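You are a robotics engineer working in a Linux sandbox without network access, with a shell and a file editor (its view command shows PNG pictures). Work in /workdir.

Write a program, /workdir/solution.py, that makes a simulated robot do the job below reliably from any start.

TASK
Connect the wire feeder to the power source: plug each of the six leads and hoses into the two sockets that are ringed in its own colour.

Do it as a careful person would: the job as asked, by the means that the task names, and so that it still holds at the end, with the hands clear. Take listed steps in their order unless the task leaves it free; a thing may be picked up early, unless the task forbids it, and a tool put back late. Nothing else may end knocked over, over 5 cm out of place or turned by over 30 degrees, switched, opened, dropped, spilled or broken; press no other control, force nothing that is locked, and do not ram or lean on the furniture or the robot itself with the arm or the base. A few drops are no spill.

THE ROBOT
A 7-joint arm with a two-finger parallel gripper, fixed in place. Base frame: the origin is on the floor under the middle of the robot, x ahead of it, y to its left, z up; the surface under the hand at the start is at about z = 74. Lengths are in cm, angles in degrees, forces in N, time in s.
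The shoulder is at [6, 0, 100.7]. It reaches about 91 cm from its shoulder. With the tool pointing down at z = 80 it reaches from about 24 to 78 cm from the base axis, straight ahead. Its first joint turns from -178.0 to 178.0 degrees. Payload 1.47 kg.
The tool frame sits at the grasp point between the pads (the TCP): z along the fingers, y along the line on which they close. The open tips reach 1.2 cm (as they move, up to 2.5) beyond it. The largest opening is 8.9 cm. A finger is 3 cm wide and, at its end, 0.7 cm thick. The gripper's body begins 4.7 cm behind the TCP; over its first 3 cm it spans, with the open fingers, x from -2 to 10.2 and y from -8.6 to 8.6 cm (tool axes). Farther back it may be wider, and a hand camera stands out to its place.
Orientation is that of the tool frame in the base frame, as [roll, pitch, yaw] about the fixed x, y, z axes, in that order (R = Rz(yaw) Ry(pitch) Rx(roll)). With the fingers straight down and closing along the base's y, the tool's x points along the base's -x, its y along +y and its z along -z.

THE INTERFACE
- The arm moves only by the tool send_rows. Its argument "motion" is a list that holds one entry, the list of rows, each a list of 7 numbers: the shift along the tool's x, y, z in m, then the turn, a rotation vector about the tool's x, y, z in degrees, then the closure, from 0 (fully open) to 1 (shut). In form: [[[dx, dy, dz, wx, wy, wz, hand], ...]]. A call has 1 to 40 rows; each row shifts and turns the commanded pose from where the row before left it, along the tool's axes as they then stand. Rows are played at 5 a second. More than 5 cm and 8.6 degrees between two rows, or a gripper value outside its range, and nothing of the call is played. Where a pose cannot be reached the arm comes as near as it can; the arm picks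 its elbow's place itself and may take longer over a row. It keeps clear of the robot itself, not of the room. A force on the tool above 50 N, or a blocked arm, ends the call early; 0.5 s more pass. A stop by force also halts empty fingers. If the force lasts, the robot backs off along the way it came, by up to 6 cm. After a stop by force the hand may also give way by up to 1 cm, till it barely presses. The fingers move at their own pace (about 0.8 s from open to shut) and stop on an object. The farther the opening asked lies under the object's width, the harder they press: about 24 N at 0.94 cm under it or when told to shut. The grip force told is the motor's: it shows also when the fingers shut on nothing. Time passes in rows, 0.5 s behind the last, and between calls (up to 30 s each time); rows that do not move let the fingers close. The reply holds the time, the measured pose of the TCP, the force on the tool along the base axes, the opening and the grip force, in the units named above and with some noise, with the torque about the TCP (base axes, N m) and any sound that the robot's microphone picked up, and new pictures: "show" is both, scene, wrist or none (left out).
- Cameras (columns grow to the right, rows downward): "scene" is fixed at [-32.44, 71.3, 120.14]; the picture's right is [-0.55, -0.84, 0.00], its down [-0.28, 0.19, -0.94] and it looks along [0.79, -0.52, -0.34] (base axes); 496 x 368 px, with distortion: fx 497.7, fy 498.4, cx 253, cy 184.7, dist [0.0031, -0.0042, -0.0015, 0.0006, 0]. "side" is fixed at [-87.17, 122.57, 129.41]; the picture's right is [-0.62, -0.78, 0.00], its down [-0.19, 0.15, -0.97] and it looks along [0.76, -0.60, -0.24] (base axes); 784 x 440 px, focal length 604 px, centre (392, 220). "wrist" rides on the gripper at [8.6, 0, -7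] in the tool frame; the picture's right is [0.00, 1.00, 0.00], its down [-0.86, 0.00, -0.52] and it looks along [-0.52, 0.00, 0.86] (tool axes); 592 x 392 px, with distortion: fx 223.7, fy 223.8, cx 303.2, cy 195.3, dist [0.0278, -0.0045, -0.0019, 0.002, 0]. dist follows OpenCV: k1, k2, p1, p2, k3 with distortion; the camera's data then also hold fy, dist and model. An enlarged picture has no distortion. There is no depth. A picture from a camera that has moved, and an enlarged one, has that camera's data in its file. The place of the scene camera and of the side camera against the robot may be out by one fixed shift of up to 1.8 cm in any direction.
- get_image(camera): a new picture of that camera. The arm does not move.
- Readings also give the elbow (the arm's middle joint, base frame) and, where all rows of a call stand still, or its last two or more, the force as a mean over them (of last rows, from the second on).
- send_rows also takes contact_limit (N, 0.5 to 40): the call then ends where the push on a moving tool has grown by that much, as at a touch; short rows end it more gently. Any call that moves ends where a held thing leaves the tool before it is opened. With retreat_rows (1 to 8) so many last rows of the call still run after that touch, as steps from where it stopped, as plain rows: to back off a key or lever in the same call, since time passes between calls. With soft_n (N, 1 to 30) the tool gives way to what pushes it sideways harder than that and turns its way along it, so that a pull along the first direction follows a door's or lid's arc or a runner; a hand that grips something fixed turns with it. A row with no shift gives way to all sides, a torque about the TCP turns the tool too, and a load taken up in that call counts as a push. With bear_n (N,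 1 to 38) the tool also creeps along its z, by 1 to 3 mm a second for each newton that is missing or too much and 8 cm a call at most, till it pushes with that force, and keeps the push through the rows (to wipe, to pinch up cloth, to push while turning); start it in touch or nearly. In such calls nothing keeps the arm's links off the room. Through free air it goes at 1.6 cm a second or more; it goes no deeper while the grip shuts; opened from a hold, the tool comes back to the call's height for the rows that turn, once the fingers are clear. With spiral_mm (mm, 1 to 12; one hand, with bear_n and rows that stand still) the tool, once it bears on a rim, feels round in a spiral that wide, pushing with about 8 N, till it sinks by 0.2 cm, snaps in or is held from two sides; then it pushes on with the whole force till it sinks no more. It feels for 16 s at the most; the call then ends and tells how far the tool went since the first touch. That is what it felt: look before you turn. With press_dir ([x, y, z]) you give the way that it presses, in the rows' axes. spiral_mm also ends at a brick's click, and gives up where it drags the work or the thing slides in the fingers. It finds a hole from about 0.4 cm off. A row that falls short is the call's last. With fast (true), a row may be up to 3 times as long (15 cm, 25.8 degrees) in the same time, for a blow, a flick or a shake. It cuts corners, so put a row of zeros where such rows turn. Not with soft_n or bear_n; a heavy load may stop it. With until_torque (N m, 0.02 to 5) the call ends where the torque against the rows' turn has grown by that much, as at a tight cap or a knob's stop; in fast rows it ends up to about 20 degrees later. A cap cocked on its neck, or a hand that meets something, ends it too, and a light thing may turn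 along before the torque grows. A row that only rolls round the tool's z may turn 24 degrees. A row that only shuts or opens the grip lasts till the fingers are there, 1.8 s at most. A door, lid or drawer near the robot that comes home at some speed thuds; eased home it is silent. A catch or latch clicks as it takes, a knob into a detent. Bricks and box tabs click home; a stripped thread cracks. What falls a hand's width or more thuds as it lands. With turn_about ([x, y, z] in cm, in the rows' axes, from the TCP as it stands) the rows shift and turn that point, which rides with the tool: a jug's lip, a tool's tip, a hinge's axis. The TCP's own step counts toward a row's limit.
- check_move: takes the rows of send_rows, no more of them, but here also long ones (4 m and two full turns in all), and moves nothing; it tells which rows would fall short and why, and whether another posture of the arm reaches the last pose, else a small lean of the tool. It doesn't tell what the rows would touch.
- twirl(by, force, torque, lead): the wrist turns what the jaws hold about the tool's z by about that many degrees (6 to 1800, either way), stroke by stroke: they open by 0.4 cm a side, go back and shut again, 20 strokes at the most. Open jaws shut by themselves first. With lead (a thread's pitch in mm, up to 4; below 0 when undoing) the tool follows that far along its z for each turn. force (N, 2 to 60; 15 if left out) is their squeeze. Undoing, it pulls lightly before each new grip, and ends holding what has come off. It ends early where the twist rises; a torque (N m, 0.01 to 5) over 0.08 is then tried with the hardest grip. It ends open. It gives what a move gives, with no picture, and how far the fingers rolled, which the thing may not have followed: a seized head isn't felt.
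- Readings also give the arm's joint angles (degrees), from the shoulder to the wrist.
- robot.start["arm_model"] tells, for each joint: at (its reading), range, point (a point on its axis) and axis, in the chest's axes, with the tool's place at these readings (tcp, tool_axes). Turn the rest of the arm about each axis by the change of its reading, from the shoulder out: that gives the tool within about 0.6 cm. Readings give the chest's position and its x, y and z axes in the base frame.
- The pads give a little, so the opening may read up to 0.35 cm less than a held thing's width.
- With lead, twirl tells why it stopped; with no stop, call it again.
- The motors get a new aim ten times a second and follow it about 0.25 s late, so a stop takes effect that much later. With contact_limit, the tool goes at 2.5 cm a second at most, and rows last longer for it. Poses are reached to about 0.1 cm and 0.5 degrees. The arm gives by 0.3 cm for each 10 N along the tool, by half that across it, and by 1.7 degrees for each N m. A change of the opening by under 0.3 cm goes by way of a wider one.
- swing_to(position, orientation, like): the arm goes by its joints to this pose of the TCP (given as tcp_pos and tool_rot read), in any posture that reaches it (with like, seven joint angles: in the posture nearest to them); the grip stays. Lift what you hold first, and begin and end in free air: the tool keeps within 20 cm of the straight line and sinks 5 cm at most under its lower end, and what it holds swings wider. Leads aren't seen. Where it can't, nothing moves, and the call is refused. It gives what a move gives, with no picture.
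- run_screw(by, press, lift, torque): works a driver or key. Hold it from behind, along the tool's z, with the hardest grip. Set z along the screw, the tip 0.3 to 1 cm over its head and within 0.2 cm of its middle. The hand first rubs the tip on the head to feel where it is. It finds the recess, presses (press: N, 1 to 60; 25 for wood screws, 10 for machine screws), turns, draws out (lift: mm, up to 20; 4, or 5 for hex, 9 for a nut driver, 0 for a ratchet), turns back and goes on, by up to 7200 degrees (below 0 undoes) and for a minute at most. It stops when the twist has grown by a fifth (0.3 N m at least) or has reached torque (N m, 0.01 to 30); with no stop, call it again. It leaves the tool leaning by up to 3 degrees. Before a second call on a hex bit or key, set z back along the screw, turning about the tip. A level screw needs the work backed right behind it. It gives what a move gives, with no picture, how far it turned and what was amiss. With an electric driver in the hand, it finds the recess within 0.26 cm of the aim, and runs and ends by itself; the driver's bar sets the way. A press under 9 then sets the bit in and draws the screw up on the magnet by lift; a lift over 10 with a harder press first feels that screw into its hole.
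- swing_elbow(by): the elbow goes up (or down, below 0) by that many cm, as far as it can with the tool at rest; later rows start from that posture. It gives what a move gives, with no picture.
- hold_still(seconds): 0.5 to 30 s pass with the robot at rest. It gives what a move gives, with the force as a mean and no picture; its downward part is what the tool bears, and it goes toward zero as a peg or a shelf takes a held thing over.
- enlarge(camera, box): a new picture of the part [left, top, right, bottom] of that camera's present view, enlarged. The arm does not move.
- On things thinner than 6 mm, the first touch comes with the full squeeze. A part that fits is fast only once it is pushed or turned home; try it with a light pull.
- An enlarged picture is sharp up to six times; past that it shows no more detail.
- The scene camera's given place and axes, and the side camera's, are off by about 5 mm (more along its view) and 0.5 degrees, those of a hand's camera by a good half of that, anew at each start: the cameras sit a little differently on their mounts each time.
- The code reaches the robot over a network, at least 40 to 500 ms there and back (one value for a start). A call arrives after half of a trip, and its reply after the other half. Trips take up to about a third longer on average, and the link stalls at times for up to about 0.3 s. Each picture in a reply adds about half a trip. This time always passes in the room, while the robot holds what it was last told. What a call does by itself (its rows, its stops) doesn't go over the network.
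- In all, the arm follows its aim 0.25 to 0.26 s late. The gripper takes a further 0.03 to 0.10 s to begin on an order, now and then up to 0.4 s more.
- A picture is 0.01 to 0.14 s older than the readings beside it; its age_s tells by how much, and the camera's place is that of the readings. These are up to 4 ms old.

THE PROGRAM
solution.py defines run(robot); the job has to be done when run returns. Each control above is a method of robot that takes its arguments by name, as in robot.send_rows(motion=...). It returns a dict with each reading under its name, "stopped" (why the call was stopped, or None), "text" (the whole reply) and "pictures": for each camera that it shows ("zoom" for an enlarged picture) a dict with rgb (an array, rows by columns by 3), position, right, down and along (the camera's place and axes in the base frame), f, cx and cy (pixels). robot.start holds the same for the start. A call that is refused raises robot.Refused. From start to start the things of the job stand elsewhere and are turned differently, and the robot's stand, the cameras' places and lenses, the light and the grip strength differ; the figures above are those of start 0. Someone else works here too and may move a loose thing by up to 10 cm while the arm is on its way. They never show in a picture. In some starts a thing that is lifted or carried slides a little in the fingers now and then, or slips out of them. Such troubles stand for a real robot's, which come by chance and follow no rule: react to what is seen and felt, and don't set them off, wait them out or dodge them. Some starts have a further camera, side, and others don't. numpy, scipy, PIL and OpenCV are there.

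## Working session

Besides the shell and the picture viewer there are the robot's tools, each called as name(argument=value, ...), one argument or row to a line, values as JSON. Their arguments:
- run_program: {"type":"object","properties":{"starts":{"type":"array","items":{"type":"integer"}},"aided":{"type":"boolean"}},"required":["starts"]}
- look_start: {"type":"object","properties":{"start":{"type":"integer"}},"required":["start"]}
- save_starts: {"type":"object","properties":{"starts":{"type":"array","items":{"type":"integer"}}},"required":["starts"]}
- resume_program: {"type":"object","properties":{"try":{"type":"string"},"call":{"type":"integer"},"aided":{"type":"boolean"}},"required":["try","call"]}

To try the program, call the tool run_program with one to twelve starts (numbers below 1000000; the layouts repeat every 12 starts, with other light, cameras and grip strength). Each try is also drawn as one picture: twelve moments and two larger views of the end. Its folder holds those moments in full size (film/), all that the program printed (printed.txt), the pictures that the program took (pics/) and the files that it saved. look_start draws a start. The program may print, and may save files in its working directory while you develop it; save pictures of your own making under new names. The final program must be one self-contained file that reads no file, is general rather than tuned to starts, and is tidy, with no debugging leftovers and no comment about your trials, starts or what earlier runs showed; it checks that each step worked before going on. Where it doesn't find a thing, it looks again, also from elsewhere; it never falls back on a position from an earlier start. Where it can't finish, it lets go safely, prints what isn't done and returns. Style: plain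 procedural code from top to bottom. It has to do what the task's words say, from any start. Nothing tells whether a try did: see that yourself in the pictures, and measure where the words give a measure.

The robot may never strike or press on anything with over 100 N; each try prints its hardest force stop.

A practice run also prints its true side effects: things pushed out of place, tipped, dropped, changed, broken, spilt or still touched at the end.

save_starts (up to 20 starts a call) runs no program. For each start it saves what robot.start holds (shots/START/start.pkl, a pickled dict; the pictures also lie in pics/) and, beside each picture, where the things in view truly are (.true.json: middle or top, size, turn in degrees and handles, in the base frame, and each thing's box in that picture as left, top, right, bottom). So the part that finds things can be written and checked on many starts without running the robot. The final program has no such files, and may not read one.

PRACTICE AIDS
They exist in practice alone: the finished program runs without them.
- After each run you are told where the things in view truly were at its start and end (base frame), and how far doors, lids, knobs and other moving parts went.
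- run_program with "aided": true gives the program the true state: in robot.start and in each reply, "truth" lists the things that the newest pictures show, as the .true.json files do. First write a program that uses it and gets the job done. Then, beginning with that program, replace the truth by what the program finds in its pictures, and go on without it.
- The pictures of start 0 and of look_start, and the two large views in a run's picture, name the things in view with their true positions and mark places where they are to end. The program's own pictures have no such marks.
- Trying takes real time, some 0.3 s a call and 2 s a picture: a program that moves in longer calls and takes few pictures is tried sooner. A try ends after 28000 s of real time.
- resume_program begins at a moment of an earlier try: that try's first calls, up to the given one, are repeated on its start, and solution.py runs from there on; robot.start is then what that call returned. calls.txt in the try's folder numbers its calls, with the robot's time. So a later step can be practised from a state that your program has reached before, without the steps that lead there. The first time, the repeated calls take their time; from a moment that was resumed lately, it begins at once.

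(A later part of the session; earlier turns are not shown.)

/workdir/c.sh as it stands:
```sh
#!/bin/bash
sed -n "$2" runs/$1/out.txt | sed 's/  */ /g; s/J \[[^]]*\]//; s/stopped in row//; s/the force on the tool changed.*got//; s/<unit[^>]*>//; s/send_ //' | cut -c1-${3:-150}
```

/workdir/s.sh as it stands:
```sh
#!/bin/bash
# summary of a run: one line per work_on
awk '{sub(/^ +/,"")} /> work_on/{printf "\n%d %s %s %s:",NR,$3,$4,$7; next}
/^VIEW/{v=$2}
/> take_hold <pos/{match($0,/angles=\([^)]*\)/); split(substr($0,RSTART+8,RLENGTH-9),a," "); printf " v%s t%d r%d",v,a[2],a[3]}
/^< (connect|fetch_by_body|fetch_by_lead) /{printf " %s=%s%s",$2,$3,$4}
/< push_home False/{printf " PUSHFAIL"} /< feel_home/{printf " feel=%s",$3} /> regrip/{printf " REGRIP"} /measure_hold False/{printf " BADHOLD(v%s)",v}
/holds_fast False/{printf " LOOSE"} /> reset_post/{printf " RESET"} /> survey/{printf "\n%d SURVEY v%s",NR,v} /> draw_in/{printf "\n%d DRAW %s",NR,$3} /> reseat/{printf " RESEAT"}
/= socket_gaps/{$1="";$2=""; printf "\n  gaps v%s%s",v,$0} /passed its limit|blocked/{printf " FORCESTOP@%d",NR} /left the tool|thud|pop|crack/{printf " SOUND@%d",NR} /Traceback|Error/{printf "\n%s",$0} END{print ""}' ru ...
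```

run_program(
  starts=[168,169,170,171,172,173,174,175,176,177,178,179],
  aided=false,
)

```text
start 168: the program ran to its end; ended at 657 s after 288 calls; force stops 0; side effects: none; picture: runs/025_start168/film.png
truly, at the start (base frame, cm): black weld lead middle [37.1, 7.2, 74.5]; black plug middle [30.6, 39.7, 75.0], turned 16.0 degrees; black plug middle [38.5, -25.9, 74.9], turned -3.0 degrees; green gas hose middle [33.6, 17.1, 74.4]; green plug middle [33.3, 50.3, 74.9], turned 0.0 degrees; green plug middle [35.6, -15.8, 74.9], turned 14.0 degrees; blue water hose middle [45.8, -4.5, 74.5]; blue plug middle [40.2, 27.8, 74.9], turned -1.0 degrees; blue plug middle [52.7, -36.7, 74.9], turned 9.0 degrees; red water hose middle [44.1, 17.7, 74.5]; red plug middle [45.4, 50.9, 74.9], turned -1.0 degrees; red plug middle [44.2, -15.3, 74.9], turned 9.0 degrees; yellow motor lead middle [47.5, 7.3, 74.4]; yellow plug middle [46.6, 40.2, 74.9], turned 1.0 degrees; yellow plug middle [48.0, -25.6, 74.9], turned 5.0 degrees; purple sensor lead middle [50.7, 19.9, 74.4]
truly, at the end (base frame, cm): black weld lead middle [41.3, 20.9, 76.2]; black plug middle [55.5, 42.8, 78.7], turned -89.0 degrees; black plug middle [53.7, -1.9, 78.8], turned 92.0 degrees; green gas hose middle [39.0, 20.4, 76.2]; green plug middle [55.4, 37.9, 78.8], turned -91.0 degrees; green plug middle [53.4, 3.0, 78.8], turned 93.0 degrees; blue water hose middle [44.0, 6.8, 76.1]; blue plug middle [55.3, 32.8, 78.8], turned -89.0 degrees; blue plug middle [54.4, -16.9, 78.8], turned 92.0 degrees; red water hose middle [42.0, 13.8, 76.0]; red plug middle [55.3, 27.9, 78.8], turned -91.0 degrees; red plug middle [53.9, -7.0, 78.8], turned 93.0 degrees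; yellow motor lead middle [44.0, 2.6, 75.8]; yellow plug middle [55.0, 22.9, 78.7], turned -91.0 degrees; yellow plug middle [54.5, -21.9, 78.8], turned 92.0 degrees; purple sensor lead middle [42.4, 7.3, 76.0]
real 935 s, clock 657, setbacks ['pur:fetch_by_body', 'bla:inspect']

start 169: the program ran to its end; ended at 663 s after 262 calls; force stops 0; side effects: none; picture: runs/025_start169/film.png
truly, at the start (base frame, cm): black weld lead middle [41.2, 20.7, 74.8]; black plug middle [22.5, 48.2, 75.0], turned 35.0 degrees; black plug middle [62.9, -4.3, 74.9], turned 48.0 degrees; green gas hose middle [25.7, 45.9, 77.5]; green plug middle [2.8, 48.5, 74.9], turned 54.0 degrees; green plug middle [29.7, 68.8, 83.7], turned -166.0 degrees; blue water hose middle [42.1, 23.4, 74.4]; blue plug middle [17.6, 45.8, 74.9], turned 48.0 degrees; blue plug middle [66.5, 0.8, 74.9], turned 47.0 degrees; red water hose middle [35.6, 35.9, 74.4]; red plug middle [12.1, 59.4, 74.9], turned 48.0 degrees; red plug middle [58.8, 12.1, 74.9], turned 45.0 degrees; yellow motor lead middle [49.0, 29.7, 74.4]; yellow plug middle [23.9, 51.3, 74.9], turned 49.0 degrees; yellow plug middle [74.1, 8.2, 74.9], turned 49.0 degrees; purple sensor lead middle [38.9, 43.3, 74.4]
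truly, at the end (base frame, cm): black weld lead middle [33.9, 38.1, 76.2]; black plug middle [26.0, 63.0, 78.8], turned -44.0 degrees; black plug middle [57.1, 32.8, 78.8], turned 138.0 degrees; green gas hose middle [35.4, 40.3, 77.6]; green plug middle [29.5, 59.4, 78.8], turned -43.0 degrees; green plug middle [53.3, 36.1, 78.8], turned 137.0 degrees; blue water hose middle [42.5, 30.5, 76.8]; blue plug middle [33.0, 55.9, 78.8], turned -44.0 degrees; blue plug middle [68.2, 22.7, 78.7], turned 138.0 degrees; red water hose middle [37.3, 31.6, 75.6]; red plug middle [36.6, 52.4, 78.8], turned -45.0 degrees; red plug middle [60.7, 29.4, 78.8], turned 138.0 degrees; yellow motor lead middle [46.1, 25.7, 75.8]; yellow plug middle [40.0, 48.8, 78.7], turned -45.0 degrees; yellow plug middle [71.8, 19.3, 78.7], turned 138.0 degrees; purple sensor lead middle [44.2, 28.2, 75.9]
real 967 s, clock 663, setbacks ['gre:fetch_by_body', 'pur:fetch_by_body']

start 170: the program ran to its end; ended at 774 s after 267 calls; force stops 0; side effects: none; picture: runs/025_start170/film.png
truly, at the start (base frame, cm): black weld lead middle [43.5, -24.2, 74.4]; black plug middle [43.4, 9.1, 74.9], turned 0.0 degrees; black plug middle [43.8, -57.5, 74.9], turned 0.0 degrees; green gas hose middle [47.1, -8.1, 74.4]; green plug middle [46.6, 25.1, 74.9], turned 1.0 degrees; green plug middle [47.5, -41.3, 74.9], turned 1.0 degrees; blue water hose middle [50.9, -21.0, 74.4]; blue plug middle [52.3, 12.2, 74.9], turned -3.0 degrees; blue plug middle [49.4, -54.1, 74.9], turned -3.0 degrees; red water hose middle [54.5, -6.5, 74.4]; red plug middle [56.0, 26.7, 74.9], turned -3.0 degrees; red plug middle [53.0, -39.7, 74.9], turned -3.0 degrees; yellow motor lead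 middle [58.1, -23.7, 74.4]; yellow plug middle [59.2, 9.4, 74.9], turned -2.0 degrees; yellow plug middle [56.9, -56.8, 74.9], turned -2.0 degrees; purple sensor lead middle [62.5, -15.7, 74.4]
truly, at the end (base frame, cm): black weld lead middle [54.0, -4.0, 76.6]; black plug middle [68.5, 17.2, 78.8], turned -90.0 degrees; black plug middle [67.0, -26.9, 78.7], turned 80.0 degrees; green gas hose middle [52.3, -3.9, 76.3]; green plug middle [68.4, 12.2, 78.7], turned -90.0 degrees; green plug middle [67.7, -22.0, 78.8], turned 81.0 degrees; blue water hose middle [54.6, -15.8, 76.5]; blue plug middle [68.4, 7.2, 78.7], turned -89.0 degrees; blue plug middle [64.5, -41.6, 78.8], turned 80.0 degrees; red water hose middle [51.8, -12.7, 75.9]; red plug middle [68.4, 2.2, 78.8], turned -90.0 degrees; red plug middle [66.1, -31.8, 78.7], turned 81.0 degrees; yellow motor lead middle [52.7, -23.6, 75.8]; yellow plug middle [68.3, -2.8, 78.7], turned -90.0 degrees; yellow plug middle [63.6, -46.6, 78.8], turned 81.0 degrees; purple sensor lead middle [54.5, -16.1, 76.6]
real 948 s, clock 774, setbacks ['pur:fetch_by_body', 'pur:fetch_by_body']

start 171: the program ran to its end; ended at 845 s after 319 calls; force stops 0; side effects: none; picture: runs/025_start171/film.png
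truly, at the start (base frame, cm): black weld lead middle [38.2, 6.9, 74.4]; black plug middle [38.8, 40.2, 74.9], turned -1.0 degrees; black plug middle [37.8, -26.4, 74.9], turned -1.0 degrees; green gas hose middle [43.1, 13.3, 74.4]; green plug middle [44.2, 46.5, 74.9], turned -2.0 degrees; green plug middle [41.9, -19.8, 74.9], turned -2.0 degrees; blue water hose middle [46.5, -4.0, 74.4]; blue plug middle [47.1, 29.2, 74.9], turned -1.0 degrees; blue plug middle [46.0, -37.2, 74.9], turned -1.0 degrees; red water hose middle [61.9, 22.6, 74.4]; red plug middle [65.8, 55.5, 74.9], turned -14.0 degrees; red plug middle [59.0, -10.5, 74.9], turned -6.0 degrees; yellow motor lead middle [52.6, 9.1, 74.4]; yellow plug middle [53.0, 42.2, 74.9], turned -1.0 degrees; yellow plug middle [52.2, -24.0, 74.9], turned -1.0 degrees; purple sensor lead middle [57.4, 10.0, 74.4]
truly, at the end (base frame, cm): black weld lead middle [47.6, 14.6, 76.8]; black plug middle [59.5, 37.6, 78.8], turned -90.0 degrees; black plug middle [61.9, -7.1, 78.8], turned 95.0 degrees; green gas hose middle [45.2, 15.4, 75.9]; green plug middle [59.3, 32.6, 78.7], turned -91.0 degrees; green plug middle [61.4, -2.2, 78.8], turned 95.0 degrees; blue water hose middle [50.4, 1.7, 76.7]; blue plug middle [59.3, 27.6, 78.8], turned -90.0 degrees; blue plug middle [63.3, -22.1, 78.7], turned 94.0 degrees; red water hose middle [47.6, 1.0, 75.8]; red plug middle [59.2, 22.6, 78.7], turned -89.0 degrees; red plug middle [62.3, -12.2, 78.8], turned 96.0 degrees; yellow motor lead middle [53.1, -1.2, 75.9]; yellow plug middle [59.1, 17.6, 78.8], turned -90.0 degrees; yellow plug middle [63.6, -27.0, 78.8], turned 92.0 degrees; purple sensor lead middle [48.2, 3.0, 76.2]
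real 1042 s, clock 845, setbacks ['pur:fetch_by_body', 'red:fetch_by_body', 'red:fetch_by_body', 'yel:fetch_by_lead']

start 172: the program ran to its end; ended at 712 s after 291 calls; force stops 0; side effects: none; picture: runs/025_start172/film.png
truly, at the start (base frame, cm): black weld lead middle [34.9, 21.5, 74.4]; black plug middle [10.9, 44.6, 74.9], turned 46.0 degrees; black plug middle [59.1, -1.5, 74.9], turned 47.0 degrees; green gas hose middle [28.8, 30.5, 74.4]; green plug middle [4.7, 53.3, 74.9], turned 45.0 degrees; green plug middle [55.7, 11.7, 74.9], turned 67.0 degrees; blue water hose middle [45.4, 26.2, 74.7]; blue plug middle [31.1, 55.8, 74.9], turned 23.0 degrees; blue plug middle [66.6, 1.9, 74.9], turned 58.0 degrees; red water hose middle [30.8, 32.6, 74.4]; red plug middle [8.0, 56.4, 74.9], turned 43.0 degrees; red plug middle [57.7, 14.1, 74.9], turned 65.0 degrees; yellow motor lead middle [46.6, 30.5, 74.4]; yellow plug middle [22.9, 53.5, 74.9], turned 46.0 degrees; yellow plug middle [70.4, 7.4, 74.9], turned 46.0 degrees; purple sensor lead middle [43.9, 38.8, 74.4]
truly, at the end (base frame, cm): black weld lead middle [30.3, 37.3, 76.5]; black plug middle [24.4, 62.2, 78.7], turned -41.0 degrees; black plug middle [56.0, 31.9, 78.7], turned 131.0 degrees; green gas hose middle [30.1, 35.2, 76.2]; green plug middle [28.1, 58.9, 78.7], turned -41.0 degrees; green plug middle [52.7, 35.6, 78.8], turned 132.0 degrees; blue water hose middle [40.3, 29.4, 76.3]; blue plug middle [31.9, 55.6, 78.7], turned -40.0 degrees; blue plug middle [65.8, 20.6, 78.8], turned 130.0 degrees; red water hose middle [35.1, 31.1, 75.8]; red plug middle [35.6, 52.3, 78.7], turned -41.0 degrees; red plug middle [59.2, 28.1, 78.7], turned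 131.0 degrees; yellow motor lead middle [45.0, 23.5, 75.7]; yellow plug middle [39.3, 49.0, 78.7], turned -41.0 degrees; yellow plug middle [69.0, 16.7, 78.7], turned 131.0 degrees; purple sensor lead middle [40.6, 28.3, 76.1]
real 911 s, clock 712, setbacks ['blu:fetch_by_body', 'pur:fetch_by_body', 'pur:fetch_by_body', 'bla:inspect']

start 173: the program ran to its end; ended at 813 s after 314 calls; force stops 0; side effects: none; picture: runs/025_start173/film.png
truly, at the start (base frame, cm): black weld lead middle [36.6, -1.4, 74.4]; black plug middle [36.6, 31.9, 74.9], turned 0.0 degrees; black plug middle [36.8, -34.7, 74.9], turned 0.0 degrees; green gas hose middle [41.8, 10.8, 74.4]; green plug middle [40.6, 44.0, 74.9], turned 2.0 degrees; green plug middle [43.0, -22.3, 74.9], turned 2.0 degrees; blue water hose middle [58.2, -10.7, 74.5]; blue plug middle [59.1, 22.3, 74.9], turned -8.0 degrees; blue plug middle [58.5, -43.8, 74.9], turned -1.0 degrees; red water hose middle [48.4, 7.4, 74.4]; red plug middle [48.6, 40.6, 74.9], turned 0.0 degrees; red plug middle [48.2, -25.7, 74.9], turned 0.0 degrees; yellow motor lead middle [51.5, -1.1, 74.4]; yellow plug middle [51.8, 32.0, 74.9], turned -1.0 degrees; yellow plug middle [51.1, -34.2, 74.9], turned -1.0 degrees; purple sensor lead middle [59.8, 7.4, 74.4]
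truly, at the end (base frame, cm): black weld lead middle [47.6, 12.9, 76.6]; black plug middle [64.2, 33.5, 78.7], turned -88.0 degrees; black plug middle [58.6, -9.3, 78.8], turned 89.0 degrees; green gas hose middle [46.1, 11.6, 75.8]; green plug middle [64.3, 28.5, 78.8], turned -89.0 degrees; green plug middle [58.6, -4.3, 78.7], turned 89.0 degrees; blue water hose middle [49.9, 0.5, 76.0]; blue plug middle [64.4, 23.5, 78.8], turned -88.0 degrees; blue plug middle [58.1, -24.3, 78.8], turned 88.0 degrees; red water hose middle [46.0, 4.2, 75.9]; red plug middle [64.5, 18.5, 78.8], turned -89.0 degrees; red plug middle [58.3, -14.3, 78.7], turned 88.0 degrees; yellow motor lead middle [48.1, -6.4, 75.9]; yellow plug middle [64.5, 13.5, 78.8], turned -89.0 degrees; yellow plug middle [57.9, -29.3, 78.7], turned 90.0 degrees; purple sensor lead middle [53.3, 1.2, 75.7]
real 1003 s, clock 813, setbacks ['pur:fetch_by_body', 'pur:fetch_by_body', 'red:fetch_by_lead', 'gre:fetch_by_lead', 'blu:fetch_by_body', 'bla:inspect']

start 174: the program ran to its end; ended at 750 s after 280 calls; force stops 0; side effects: none; picture: runs/025_start174/film.png
truly, at the start (base frame, cm): black weld lead middle [40.1, -19.1, 74.4]; black plug middle [37.7, 14.1, 74.9], turned 4.0 degrees; black plug middle [42.5, -52.3, 74.9], turned 4.0 degrees; green gas hose middle [45.5, -3.9, 74.7]; green plug middle [42.6, 28.2, 74.9], turned 0.0 degrees; green plug middle [62.6, -28.8, 74.9], turned 62.0 degrees; blue water hose middle [46.0, -27.3, 74.4]; blue plug middle [44.7, 5.8, 74.9], turned 6.0 degrees; blue plug middle [46.5, -60.6, 74.9], turned 1.0 degrees; red water hose middle [50.1, -8.9, 74.4]; red plug middle [49.9, 24.3, 74.9], turned 0.0 degrees; red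 plug middle [50.3, -42.1, 74.9], turned 0.0 degrees; yellow motor lead middle [57.3, -23.4, 74.5]; yellow plug middle [47.4, 6.4, 74.9], turned 41.0 degrees; yellow plug middle [57.4, -56.2, 74.9], turned -2.0 degrees; purple sensor lead middle [58.2, -11.4, 74.4]
truly, at the end (base frame, cm): black weld lead middle [50.0, -5.0, 76.6]; black plug middle [63.0, 16.8, 78.8], turned -86.0 degrees; black plug middle [65.1, -27.1, 78.8], turned 77.0 degrees; green gas hose middle [48.9, -4.4, 76.4]; green plug middle [63.2, 11.8, 78.7], turned -84.0 degrees; green plug middle [66.2, -22.2, 78.8], turned 77.0 degrees; blue water hose middle [50.4, -16.8, 76.5]; blue plug middle [63.6, 6.8, 78.8], turned -85.0 degrees; blue plug middle [61.9, -41.7, 78.7], turned 77.0 degrees; red water hose middle [48.5, -12.7, 75.8]; red plug middle [63.9, 1.8, 78.7], turned -87.0 degrees; red plug middle [64.0, -32.0, 78.8], turned 77.0 degrees; yellow motor lead middle [48.7, -24.2, 75.8]; yellow plug middle [64.1, -3.2, 78.7], turned -86.0 degrees; yellow plug middle [60.7, -46.6, 78.8], turned 78.0 degrees; purple sensor lead middle [52.8, -16.5, 76.4]
real 988 s, clock 749, setbacks ['pur:fetch_by_body', 'yel:fetch_by_body', 'yel:fetch_by_lead']

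start 175: the program ran to its end; ended at 774 s after 267 calls; force stops 0; side effects: none; picture: runs/025_start175/film.png
truly, at the start (base frame, cm): black weld lead middle [37.6, -16.3, 74.4]; black plug middle [36.6, 16.9, 74.9], turned 2.0 degrees; black plug middle [38.7, -49.6, 74.9], turned 2.0 degrees; green gas hose middle [44.8, 3.4, 74.4]; green plug middle [47.1, 36.5, 74.9], turned -5.0 degrees; green plug middle [41.9, -29.5, 74.9], turned -1.0 degrees; blue water hose middle [43.1, -4.2, 74.5]; blue plug middle [42.7, 28.3, 74.9], turned -8.0 degrees; blue plug middle [44.5, -36.8, 74.9], turned -12.0 degrees; red water hose middle [51.5, -4.1, 74.4]; red plug middle [53.0, 29.0, 74.9], turned -3.0 degrees; red plug middle [50.1, -37.3, 74.9], turned -3.0 degrees; yellow motor lead middle [55.4, -23.9, 74.4]; yellow plug middle [60.8, 8.7, 74.9], turned -9.0 degrees; yellow plug middle [50.1, -56.6, 74.9], turned -9.0 degrees; purple sensor lead middle [61.3, -3.0, 74.4]
truly, at the end (base frame, cm): black weld lead middle [53.2, 1.7, 76.6]; black plug middle [67.9, 22.5, 78.8], turned -91.0 degrees; black plug middle [66.8, -19.4, 78.8], turned 91.0 degrees; green gas hose middle [51.3, 1.9, 76.0]; green plug middle [67.7, 17.5, 78.8], turned -91.0 degrees; green plug middle [66.6, -14.4, 78.8], turned 91.0 degrees; blue water hose middle [54.8, -10.9, 76.7]; blue plug middle [67.6, 12.5, 78.7], turned -91.0 degrees; blue plug middle [67.0, -34.3, 78.8], turned 90.0 degrees; red water hose middle [51.5, -7.2, 75.8]; red plug middle [67.5, 7.5, 78.8], turned -91.0 degrees; red plug middle [66.8, -24.4, 78.8], turned 91.0 degrees; yellow motor lead middle [54.1, -19.4, 75.7]; yellow plug middle [67.3, 2.5, 78.8], turned -91.0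 degrees; yellow plug middle [67.0, -39.4, 78.8], turned 91.0 degrees; purple sensor lead middle [52.4, -11.6, 75.7]
real 935 s, clock 774, setbacks ['pur:fetch_by_body']

start 176: the program ran to its end; ended at 755 s after 278 calls; force stops 0; side effects: none; picture: runs/025_start176/film.png
truly, at the start (base frame, cm): black weld lead middle [45.5, -17.4, 74.4]; black plug middle [43.5, 15.8, 74.9], turned 4.0 degrees; black plug middle [47.7, -50.7, 74.9], turned 4.0 degrees; green gas hose middle [49.7, 0.9, 74.4]; green plug middle [50.8, 34.1, 74.9], turned -2.0 degrees; green plug middle [48.6, -32.3, 74.9], turned -2.0 degrees; blue water hose middle [58.2, -14.6, 74.5]; blue plug middle [52.0, 18.0, 74.9], turned 7.0 degrees; blue plug middle [64.4, -47.1, 74.9], turned 11.0 degrees; red water hose middle [55.7, 2.6, 74.5]; red plug middle [54.9, 35.7, 74.9], turned -1.0 degrees; red plug middle [54.7, -30.5, 74.9], turned -4.0 degrees; yellow motor lead middle [58.7, -11.8, 74.4]; yellow plug middle [59.9, 21.3, 74.9], turned -3.0 degrees; yellow plug middle [57.3, -44.8, 74.9], turned -3.0 degrees; purple sensor lead middle [62.5, 4.2, 74.4]
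truly, at the end (base frame, cm): black weld lead middle [55.0, 5.7, 76.8]; black plug middle [68.5, 26.8, 78.8], turned -86.0 degrees; black plug middle [70.4, -15.5, 78.7], turned 82.0 degrees; green gas hose middle [54.0, 4.9, 76.0]; green plug middle [68.7, 21.9, 78.7], turned -86.0 degrees; green plug middle [71.0, -10.5, 78.8], turned 82.0 degrees; blue water hose middle [56.3, -7.0, 76.5]; blue plug middle [69.1, 16.8, 78.8], turned -85.0 degrees; blue plug middle [68.1, -30.3, 78.8], turned 81.0 degrees; red water hose middle [54.3, -0.8, 76.1]; red plug middle [69.5, 11.9, 78.8], turned -86.0 degrees; red plug middle [69.5, -20.4, 78.7], turned 81.0 degrees; yellow motor lead middle [55.7, -12.9, 75.8]; yellow plug middle [69.7, 6.9, 78.8], turned -86.0 degrees; yellow plug middle [67.2, -35.3, 78.7], turned 82.0 degrees; purple sensor lead middle [56.6, -9.3, 76.4]
real 1036 s, clock 754, setbacks ['pur:fetch_by_body', 'gre:insert']

start 177: the program ran to its end; ended at 1610 s after 478 calls; force stops 0; side effects: none; picture: runs/025_start177/film.png
truly, at the start (base frame, cm): black weld lead middle [39.4, -18.1, 74.4]; black plug middle [39.5, 15.2, 74.9], turned 0.0 degrees; black plug middle [39.4, -51.4, 74.9], turned 0.0 degrees; green gas hose middle [43.3, -5.3, 74.4]; green plug middle [44.4, 27.9, 74.9], turned -4.0 degrees; green plug middle [42.5, -38.5, 74.9], turned -2.0 degrees; blue water hose middle [50.8, -24.4, 74.5]; blue plug middle [60.5, -28.9, 74.9], turned 172.0 degrees; blue plug middle [46.5, -50.9, 74.9], turned 1.0 degrees; red water hose middle [57.9, -2.3, 74.7]; red plug middle [51.4, 30.0, 74.9], turned 4.0 degrees; red plug middle [60.6, -34.5, 74.9], turned -13.0 degrees; yellow motor lead middle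 [49.3, -19.8, 74.6]; yellow plug middle [44.3, -25.1, 75.2], turned -161.0 degrees; yellow plug middle [52.1, -45.4, 74.9], turned -2.0 degrees; purple sensor lead middle [57.0, -6.5, 74.4]
truly, at the end (base frame, cm): black weld lead middle [48.8, -1.2, 76.2]; black plug middle [59.5, 21.7, 78.8], turned -76.0 degrees; black plug middle [66.3, -20.7, 78.8], turned 90.0 degrees; green gas hose middle [53.2, -0.7, 77.4]; green plug middle [60.4, 16.8, 78.8], turned -76.0 degrees; green plug middle [65.9, -15.7, 78.8], turned 91.0 degrees; blue water hose middle [54.5, -11.4, 76.9]; blue plug middle [61.6, 12.0, 78.8], turned 118.0 degrees; blue plug middle [66.6, -35.7, 78.8], turned -86.0 degrees; red water hose middle [51.0, -6.6, 76.0]; red plug middle [62.8, 7.2, 78.7], turned -79.0 degrees; red plug middle [66.4, -25.8, 78.8], turned 107.0 degrees; yellow motor lead middle [55.8, -15.9, 77.3]; yellow plug middle [66.6, -40.7, 78.8], turned 90.0 degrees; yellow plug middle [63.8, 2.2, 78.8], turned 105.0 degrees; purple sensor lead middle [54.7, -11.1, 75.7]
real 2023 s, clock 1610, setbacks ['pur:fetch_by_body', 'blu:fetch_by_body', 'blu:fetch_by_lead', 'blu:inspect', 'blu:inspect', 'blu:insert', 'blu:inspect', 'blu:insert', 'blu:connect', 'blu:fetch_by_body', 'blu:fetch_by_lead', 'blu:insert']

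start 178: the program ran to its end; ended at 718 s after 280 calls; force stops 0; side effects: none; picture: runs/025_start178/film.png
truly, at the start (base frame, cm): black weld lead middle [44.5, -12.8, 74.4]; black plug middle [43.5, 20.5, 74.9], turned 2.0 degrees; black plug middle [46.0, -46.1, 74.9], turned 5.0 degrees; green gas hose middle [47.2, -4.2, 74.4]; green plug middle [47.6, 29.0, 74.9], turned -1.0 degrees; green plug middle [47.2, -37.4, 74.9], turned 2.0 degrees; blue water hose middle [51.0, -16.6, 74.4]; blue plug middle [51.7, 16.6, 74.9], turned -1.0 degrees; blue plug middle [50.3, -49.8, 74.9], turned -1.0 degrees; red water hose middle [57.8, 4.3, 74.4]; red plug middle [62.0, 37.2, 74.9], turned -7.0 degrees; red plug middle [53.6, -28.7, 74.9], turned -7.0 degrees; yellow motor lead middle [67.5, -13.9, 74.4]; yellow plug middle [69.1, 19.1, 74.9], turned -3.0 degrees; yellow plug middle [65.9, -47.0, 74.9], turned -3.0 degrees; purple sensor lead middle [60.9, -16.2, 74.4]
truly, at the end (base frame, cm): black weld lead middle [56.5, -1.4, 76.4]; black plug middle [71.9, 20.6, 78.8], turned -87.0 degrees; black plug middle [67.7, -23.9, 78.8], turned 90.0 degrees; green gas hose middle [54.2, -1.0, 76.3]; green plug middle [72.0, 15.6, 78.8], turned -88.0 degrees; green plug middle [67.6, -18.9, 78.7], turned 91.0 degrees; blue water hose middle [58.2, -13.9, 76.4]; blue plug middle [72.1, 10.5, 78.7], turned -87.0 degrees; blue plug middle [67.7, -38.8, 78.8], turned 89.0 degrees; red water hose middle [54.8, -9.9, 75.7]; red plug middle [72.2, 5.6, 78.8], turned -89.0 degrees; red plug middle [67.6, -28.9, 78.7], turned 90.0 degrees; yellow motor lead middle [57.1, -21.9, 76.1]; yellow plug middle [72.3, 0.6, 78.7], turned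 -88.0 degrees; yellow plug middle [67.7, -43.9, 78.8], turned 91.0 degrees; purple sensor lead middle [56.0, -20.6, 75.9]
real 975 s, clock 718, setbacks ['yel:fetch_by_body', 'yel:fetch_by_body', 'bla:fetch_by_lead']

start 179: the program ran to its end; ended at 773 s after 269 calls; force stops 0; side effects: none; picture: runs/025_start179/film.png
truly, at the start (base frame, cm): black weld lead middle [37.0, 22.9, 74.4]; black plug middle [13.3, 46.4, 74.9], turned 47.0 degrees; black plug middle [60.3, -0.9, 74.9], turned 44.0 degrees; green gas hose middle [25.7, 38.0, 74.4]; green plug middle [1.2, 60.4, 74.9], turned 47.0 degrees; green plug middle [49.7, 15.0, 74.9], turned 47.0 degrees; blue water hose middle [42.3, 26.5, 74.8]; blue plug middle [13.8, 43.0, 75.0], turned 156.0 degrees; blue plug middle [66.7, 4.4, 74.9], turned 143.0 degrees; red water hose middle [34.2, 34.0, 74.5]; red plug middle [12.7, 58.5, 74.9], turned 29.0 degrees; red plug middle [57.7, 11.1, 74.9], turned 40.0 degrees; yellow motor lead middle [42.7, 38.1, 74.4]; yellow plug middle [19.9, 62.1, 74.9], turned 44.0 degrees; yellow plug middle [65.5, 14.1, 74.9], turned 44.0 degrees; purple sensor lead middle [37.3, 50.8, 74.4]
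truly, at the end (base frame, cm): black weld lead middle [31.8, 45.6, 77.0]; black plug middle [24.2, 69.0, 78.7], turned -48.0 degrees; black plug middle [58.3, 42.2, 78.8], turned 134.0 degrees; green gas hose middle [30.6, 43.9, 76.1]; green plug middle [27.4, 65.1, 78.7], turned -48.0 degrees; green plug middle [54.7, 45.6, 78.8], turned 135.0 degrees; blue water hose middle [42.4, 38.1, 76.5]; blue plug middle [30.8, 61.4, 78.8], turned -94.0 degrees; blue plug middle [68.8, 31.5, 78.8], turned 136.0 degrees; red water hose middle [35.8, 41.0, 76.2]; red plug middle [34.1, 57.7, 78.8], turned -49.0 degrees; red plug middle [61.7, 38.5, 78.7], turned 134.0 degrees; yellow motor lead middle [45.8, 31.5, 75.7]; yellow plug middle [37.3, 53.9, 78.7], turned -48.0 degrees; yellow plug middle [72.3, 27.9, 78.8], turned 134.0 degrees; purple sensor lead middle [40.6, 34.8, 75.4]
real 1000 s, clock 772, setbacks ['pur:fetch_by_body', 'blu:fetch_by_lead']
```

```bash
cd /workdir && ./s.sh 025_start177; echo; for s in 176 179 173; do echo == $s; ./s.sh 025_start$s; done
```

```text
 RESET 
38 purple [56.98,26.7,74.88] s0.87: RESET connect=noroom v9 t30 r0 fetch_by_body=moved gre pur red yel 
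215 red [61.09,-37.78,74.88] s0.90: v23 t20 r5 OK 
251 blue [60.55,-28.63,74.88] s0.94: connect=noroom v26 t0 r0 fetch_by_body=missed 
274 blue [60.76,-28.68,74.88] s1.00: connect=noroom v29 t40 r3 fetch_by_lead=moved pur yel gre 
414 blue [46.59,-50.78,74.88] s0.84: v40 t20 r0 PUSHFAIL feel=True OK 
461 blue [55.2,-23.99,74.88] s0.42: 
469 SURVEY v44 
487 blue [65.34,-26.71,74.88] s0.59: bla 
531 SURVEY v53 
549 SURVEY v57 
567 SURVEY v61 RESET 
590 DRAW blue v66 t0 r0 
607 SURVEY v66 bla 
661 blue [58.5,-16.9,74.88] s1.00: v75 t20 r0 PUSHFAIL feel=False feel=False connect=putback 
722 blue [50.3,-23.11,74.88] s1.00: SOUND@728 RESET 
739 SURVEY v80 
757 DRAW blue v85 t0 r0 
774 SURVEY v85 RESET 
797 blue [61.03,-10.16,74.88] s0.60: v91 t20 r0 connect=putback 
828 blue [55.97,-10.31,74.88] s0.73: v93 t20 r0 connect=missed 
848 blue [57.57,-9.14,75.07] s0.90: v95 t0 r0 fetch_by_body=moved 
874 blue [52.85,-9.67,74.88] s0.81: v98 t0 r0 fetch_by_lead=moved 
903 blue [51.85,-11.35,74.88] s1.00: v100 t20 r0 connect=putback 
934 blue [54.17,-14.29,74.88] s0.91: v102 t20 r0 OK RESET 
  gaps v105  blu:0.05 gre:0.15 bla:-0.05 pur:0.05 yel:0.10 red:0.10 
  gaps v107  red:0.10 bla:0.05 gre:0.25 yel:0.15 blu:0.10 pur:0.05 

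== 176
 RESET RESET 
44 purple [68.35,-28.27,74.89] s0.77: RESET connect=noroom v9 t30 r25 fetch_by_body=moved yel pur red blu blu 
259 green [48.55,-32.14,74.89] s0.91: v26 t20 r0 PUSHFAIL REGRIP PUSHFAIL BADHOLD(v28) connect=putback gre yel pur red gre bla bla 
  gaps v51  blu:0.05 gre:0.10 bla:0.05 pur:0.10 yel:0.05 red:0.10 
  gaps v53  red:0.10 bla:0.05 gre:0.10 yel:0.05 blu:0.10 pur:0.10 
== 179
 RESET 
38 yellow [19.85,61.81,74.91] s0.83: RESET v9 t20 r0 OK pur red yel 
187 purple [14.6,75.31,74.91] s0.82: connect=noroom v21 t10 r12 fetch_by_body=moved pur red 
288 green [49.51,15.41,74.91] s0.97: RESET v29 t20 r0 OK 
329 blue [13.98,42.95,74.91] s0.73: RESET connect=noroom fetch_by_body=noroom v33 t0 r0 fetch_by_lead=moved blu blu gre bla bla 
  gaps v50  blu:0.10 gre:0.10 bla:0.05 pur:0.10 yel:0.10 red:0.10 
  gaps v52  red:0.10 bla:0.05 gre:0.05 yel:0.05 blu:0.05 pur:0.05 
== 173
 RESET RESET 
42 purple [56.43,-25.32,74.92] s0.97: RESET connect=noroom v9 t0 r25 fetch_by_body=moved 
75 purple [62.45,40.39,74.92] s0.80: connect=noroom v11 t0 r19 fetch_by_body=moved pur 
140 red [48.07,-25.63,74.92] s0.89: connect=noroom fetch_by_body=noroom v17 t0 r0 fetch_by_lead=moved red blu yel gre 
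319 green [43.05,-22.36,74.92] s0.92: connect=noroom fetch_by_body=noroom v32 t0 r0 fetch_by_lead=moved pur 
391 blue [57.39,-33.07,74.92] s0.92: connect=noroom v37 t30 r-19 fetch_by_body=moved blu 
456 green [41.39,-18.82,74.92] s0.78: RESET v42 t20 r0 OK yel red bla 
605 black [36.86,-34.68,74.92] s1.00: RESET bla 
  gaps v59  blu:0.10 gre:0.10 bla:0.05 pur:0.10 yel:0.10 red:0.10 
  gaps v61  red:0.10 bla:-0.00 gre:0.10 yel:0.05 blu:0.05 pur:0.05 
```

View /workdir/runs/025_start177/film.png

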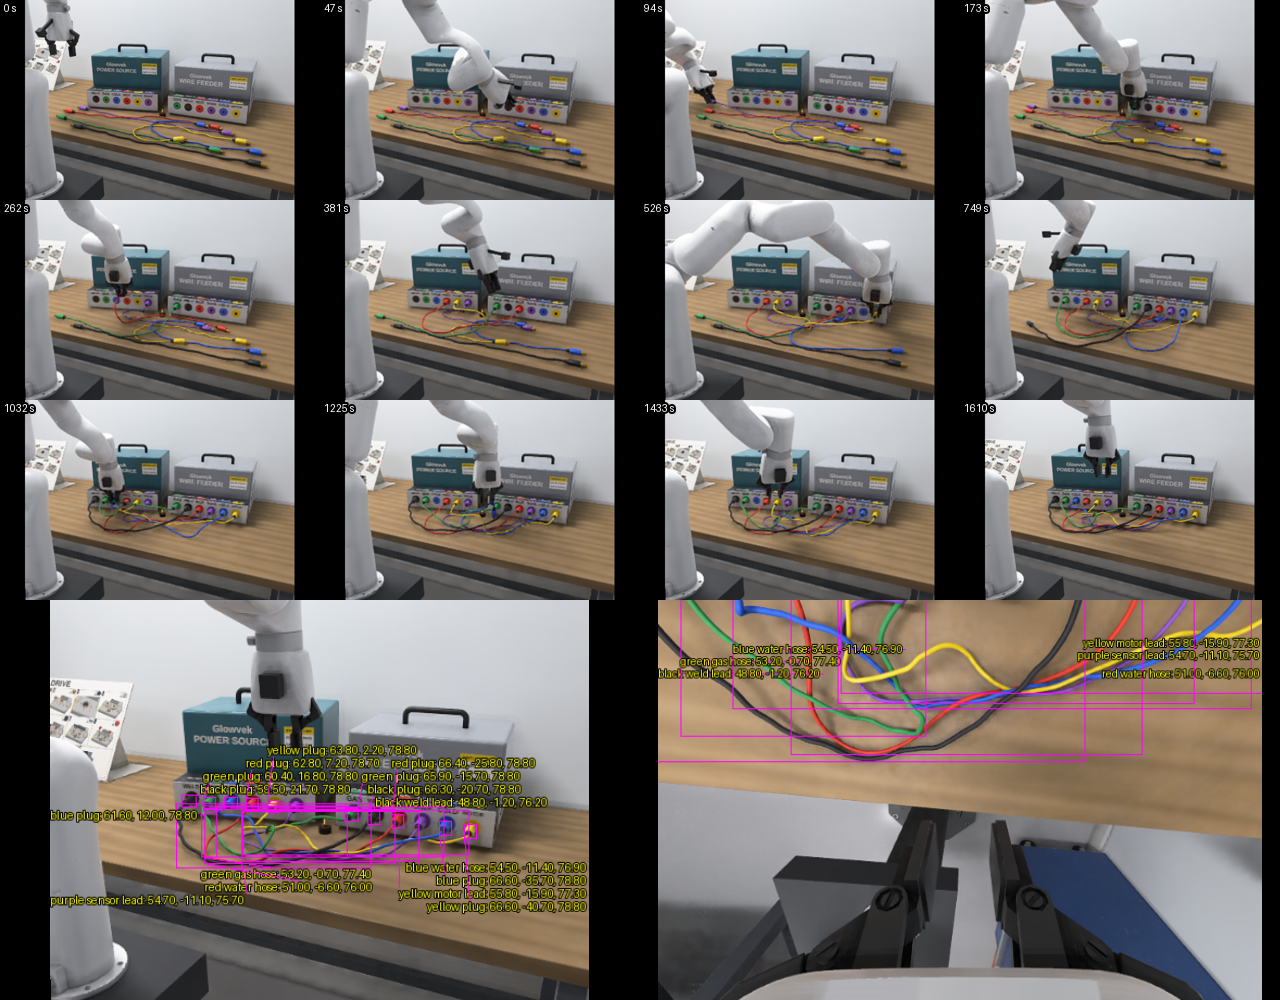

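```bash
cd /workdir && ./c.sh 025_start177 '251,310p;455,490p' 170
```

```text
> work_on <blue [60.55,-28.63,74.88] h-96 p0 s0.94>
 > inspect <blue [60.55,-28.63,74.88] h-96 p0 s0.94>
 .c119 t381 14 [53.41,-19.05,91.85] [-96.0,25.0,0.0] F [0.5,-0.1,-0.9] w 2.92  
 .c120 t382 1 show [53.42,-19.07,91.83] [-96.0,25.0,0.0] F [0.6,0.1,0.3] w 2.92  
 VIEW 25 call 120
 plugs yel[43,-26]0.96 pur[59,-32]0.91 blu[61,-29]0.88 bla[39,-52]1.00 bla[40,15]0.98 gre[45,29]0.91 blu[47,-51]0.84
 .c121 t385 4 [61.25,-23.3,85.71] [-96.0,20.0,0.0] F [0.6,0.4,-0.1] w 2.92  
 VIEW 26 call 122
 = refine_plug <blue [60.76,-28.68,74.88] h-97 p0 s0.76>
 < inspect (<blue [60.76,-28.68,74.88] h-97 p0 s1.00> view25)
 > connect <blue [60.76,-28.68,74.88] h-97 p0 s1.00> view25
 = hemmed_in False
 < connect no room
 > fetch_by_body <blue [60.76,-28.68,74.88] h-97 p0 s1.00> view25
 = hemmed_in False
 = free_spot [53.26,-23.68,73.99]
 > take_hold <position=[60.76,-28.68,76.53] angles=(-97.14 0.00 0.00) opening=2.25 depth=0.80> (1.40 2.90)
 .c123 t388 6 [60.93,-28.43,79.46] [-97.0,-0.0,-0.0] F [0.4,0.1,0.3] w 2.25  
 .c124 t390 8 contact [60.8,-28.67,77.73] [-97.0,-0.0,-0.0] F [-0.4,0.7,0.5] w 2.25  STOP  7: 
 .c125 t392 1 [60.71,-28.76,77.79] [-97.0,-0.0,0.0] F [0.1,-0.1,-0.4] w 2.50  
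 .c126 t396 6 contact [60.72,-28.51,86.04] [-97.0,-0.0,0.0] F [0.9,1.1,0.2] w 2.50  
 < take_hold False
 < fetch_by_body missed
> work_on <blue [60.76,-28.68,74.88] h-97 p0 s1.00>
 > inspect <blue [60.76,-28.68,74.88] h-97 p0 s1.00>
 .c127 t402 5 contact [54.12,-18.68,91.99] [-97.0,25.0,0.0] F [0.6,-0.3,-0.5] w 2.50  
 .c128 t403 1 show [54.13,-18.7,91.98] [-97.0,25.0,0.0] F [-0.6,0.2,0.3] w 2.50  
 VIEW 27 call 128
 plugs yel[43,-26]0.96 pur[58,-32]0.91 blu[61,-29]0.75 bla[39,-52]1.00 bla[40,15]0.98 gre[45,29]0.91 blu[47,-51]0.84
 .c129 t410 4 contact [61.51,-23.16,85.38] [-96.0,20.0,-0.0] F [0.0,-0.7,-0.2] w 2.50  
 VIEW 28 call 130
 = refine_plug <blue [60.99,-28.57,74.88] h-96 p0 s0.77>
 < inspect (<blue [60.99,-28.57,74.88] h-96 p0 s1.00> view27)
 > connect <blue [60.99,-28.57,74.88] h-96 p0 s1.00> view27
 = hemmed_in False
 < connect no room
 > fetch_by_lead <blue [60.99,-28.57,74.88] h-96 p0 s1.00> view27
 .c131 t415 3 contact [62.53,-15.47,86.41] [-96.0,20.0,0.0] F [-0.1,0.7,0.2] w 2.50  
 .c132 t416 1 show [62.52,-15.49,86.4] [-96.0,20.0,0.0] F [0.0,-0.1,0.5] w 2.50  
 VIEW 29 call 132
 = grip_on_lead <position=[61.32,-21.72,76.96] angles=(270.00 40.00 3.00) opening=1.70 depth=0.76>
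 = free_spot [52.99,-24.07,73.99]
 > take_hold <position=[61.32,-21.72,76.96] angles=(270.00 40.00 3.00) opening=1.70 depth=0.76> (0.15 1.30)
 .c133 t421 5 contact [61.21,-22.04,79.7] [-90.0,40.0,3.0] F [0.1,-0.1,-0.1] w 1.73  
 .c134 t424 8 contact [61.23,-21.69,76.98] [-90.0,40.0,3.0] F [-0.3,0.2,1.1] w 1.73  
 .c135 t425 1 [61.2,-21.68,76.89] [-90.0,40.0,3.0] F [-0.2,-0.7,0.5] w 0.45  
 < take_hold True
 .c136 t427 5 contact [61.05,-21.65,80.9] [-90.0,40.0,3.0] F [0.4,0.9,-0.3] w 0.45  
 > put_down [53.32,-17.22,73.99] 270.00 30.00
 .c137 t432 5 contact [53.21,-17.42,80.98] [-90.0,30.0,0.0] F [-0.5,-0.5,-0.5] w 0.45  
 .c138 t434 2 contact [53.23,-17.29,79.21] [-90.0,30.0,0.0] F [0.3,0.3,0.8] w 0.45  
 .c139 t436 6 contact [53.41,-17.26,77.02] [-90.0,30.0,0.0] F [0.7,0.6,1.0] w 0.45  
 .c140 t437 1 [53.38,-17.25,77.04] [-90.0,30.0,0.0] F [-0.6,0.1,-0.1] w 2.83  
 .c141 t441 6 contact [53.27,-17.07,86.03] [-90.0,30.0,0.0] F [-0.5,0.6,-0.3] w 2.83  
 < fetch_by_lead moved
> work_on <purple [57.76,-32.29,74.88] h-96 p0 s0.91>
 > inspect <purple [57.76,-32.29,74.88] h-96 p0 s0.91>
 .c142 t446 4 contact [50.45,-22.68,91.84] [-96.0,25.0,0.0] F [-0.1,-0.4,0.7] w 2.83  
 .c143 t447 1 show [50.45,-22.66,91.82] [-96.0,25.0,0.0] F [-0.4,-0.6,-0.2] w 2.83  
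 VIEW 30 call 143
 .c213 t636 1 [65.55,-35.73,80.93] [2.0,17.0,-1.0] F [-1.2,-0.2,2.0] w 1.81  
 < holds_fast True
 .c214 t637 1 [65.58,-35.58,80.82] [2.0,17.0,-1.0] F [0.0,-0.5,0.5] w 2.91  
 .c215 t640 4 contact [64.62,-35.63,85.92] [2.0,17.0,-1.0] F [0.0,0.6,-0.8] w 2.91  
 < insert True
 < connect plugged in
> work_on <blue [55.2,-23.99,74.88] h-60 p0 s0.42>
 > inspect <blue [55.2,-23.99,74.88] h-60 p0 s0.42>
 .c216 t644 13 [43.84,-20.3,91.92] [-60.0,25.0,0.0] F [0.0,0.9,0.6] w 2.91  
 .c217 t644 1 show [43.85,-20.29,91.92] [-60.0,25.0,0.0] F [-0.2,-0.1,0.1] w 2.91  
 VIEW 43 call 217
 plugs bla[39,-51]1.00 bla[39,15]0.99
 .c218 t647 4 [52.49,-19.34,85.2] [-60.0,20.0,-0.0] F [0.0,-0.8,-0.2] w 2.91  
 VIEW 44 call 219
> survey -20.00
 .c220 t650 6 [48.67,-34.22,97.48] [-84.0,31.0,0.0] F [0.2,0.5,-1.6] w 2.91  
 .c221 t651 1 show [48.68,-34.18,97.44] [-84.0,31.0,0.0] F [-0.6,-0.7,0.6] w 2.91  
 VIEW 45 call 221
 .c222 t654 8 [45.48,-9.75,97.68] [-84.0,31.0,0.0] F [0.6,0.1,-0.2] w 2.91  
 .c223 t654 1 show [45.58,-9.75,97.68] [-84.0,31.0,0.0] F [0.1,0.3,0.1] w 2.91  
 VIEW 46 call 223
 .c224 t662 30 [46.49,-13.15,97.22] [96.0,31.0,0.0] F [0.1,-0.5,-0.3] w 2.91  
 .c225 t663 1 show [46.48,-13.13,97.23] [96.0,31.0,0.0] F [0.1,0.1,0.2] w 2.91  
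 VIEW 47 call 225
 .c226 t665 8 [43.52,11.72,97.65] [96.0,31.0,0.0] F [0.0,-0.9,0.2] w 2.91  
 .c227 t666 1 show [43.52,11.68,97.63] [96.0,31.0,0.0] F [0.1,0.0,0.4] w 2.91  
 VIEW 48 call 227
 plugs bla[40,-51]1.00 bla[39,15]0.99 blu[65,-27]0.59
 plugs bla[40,-51]1.00 bla[39,15]0.99 blu[65,-27]0.59
 plugs bla[40,15]0.98 bla[40,-51]1.00 blu[65,-27]0.59
 plugs bla[40,15]0.82 bla[40,-51]1.00 blu[65,-27]0.59
< survey (view45 view46 view47 view48)
> work_on <blue [65.34,-26.71,74.88] h-36 p0 s0.59>
 > inspect <blue [65.34,-26.71,74.88] h-36 p0 s0.59>
 .c228 t674 19 [53.49,-27.94,91.72] [-36.0,25.0,0.0] F [0.0,0.3,0.0] w 2.91  
 .c229 t675 1 show [53.48,-27.92,91.74] [-36.0,25.0,0.0] F [0.7,1.2,-0.5] w 2.91  
```

```bash
cd /workdir && cat vv.py; python3 vv.py 025_start177 25 26 29 41 42 44
```

```text
from dev import *
L=load_run(sys.argv[1]); ims=[bgr(entry(L,int(i))) for i in sys.argv[2:]]
mont(ims,min(3,len(ims)) if len(ims)!=4 else 2,'v/m.png')
```

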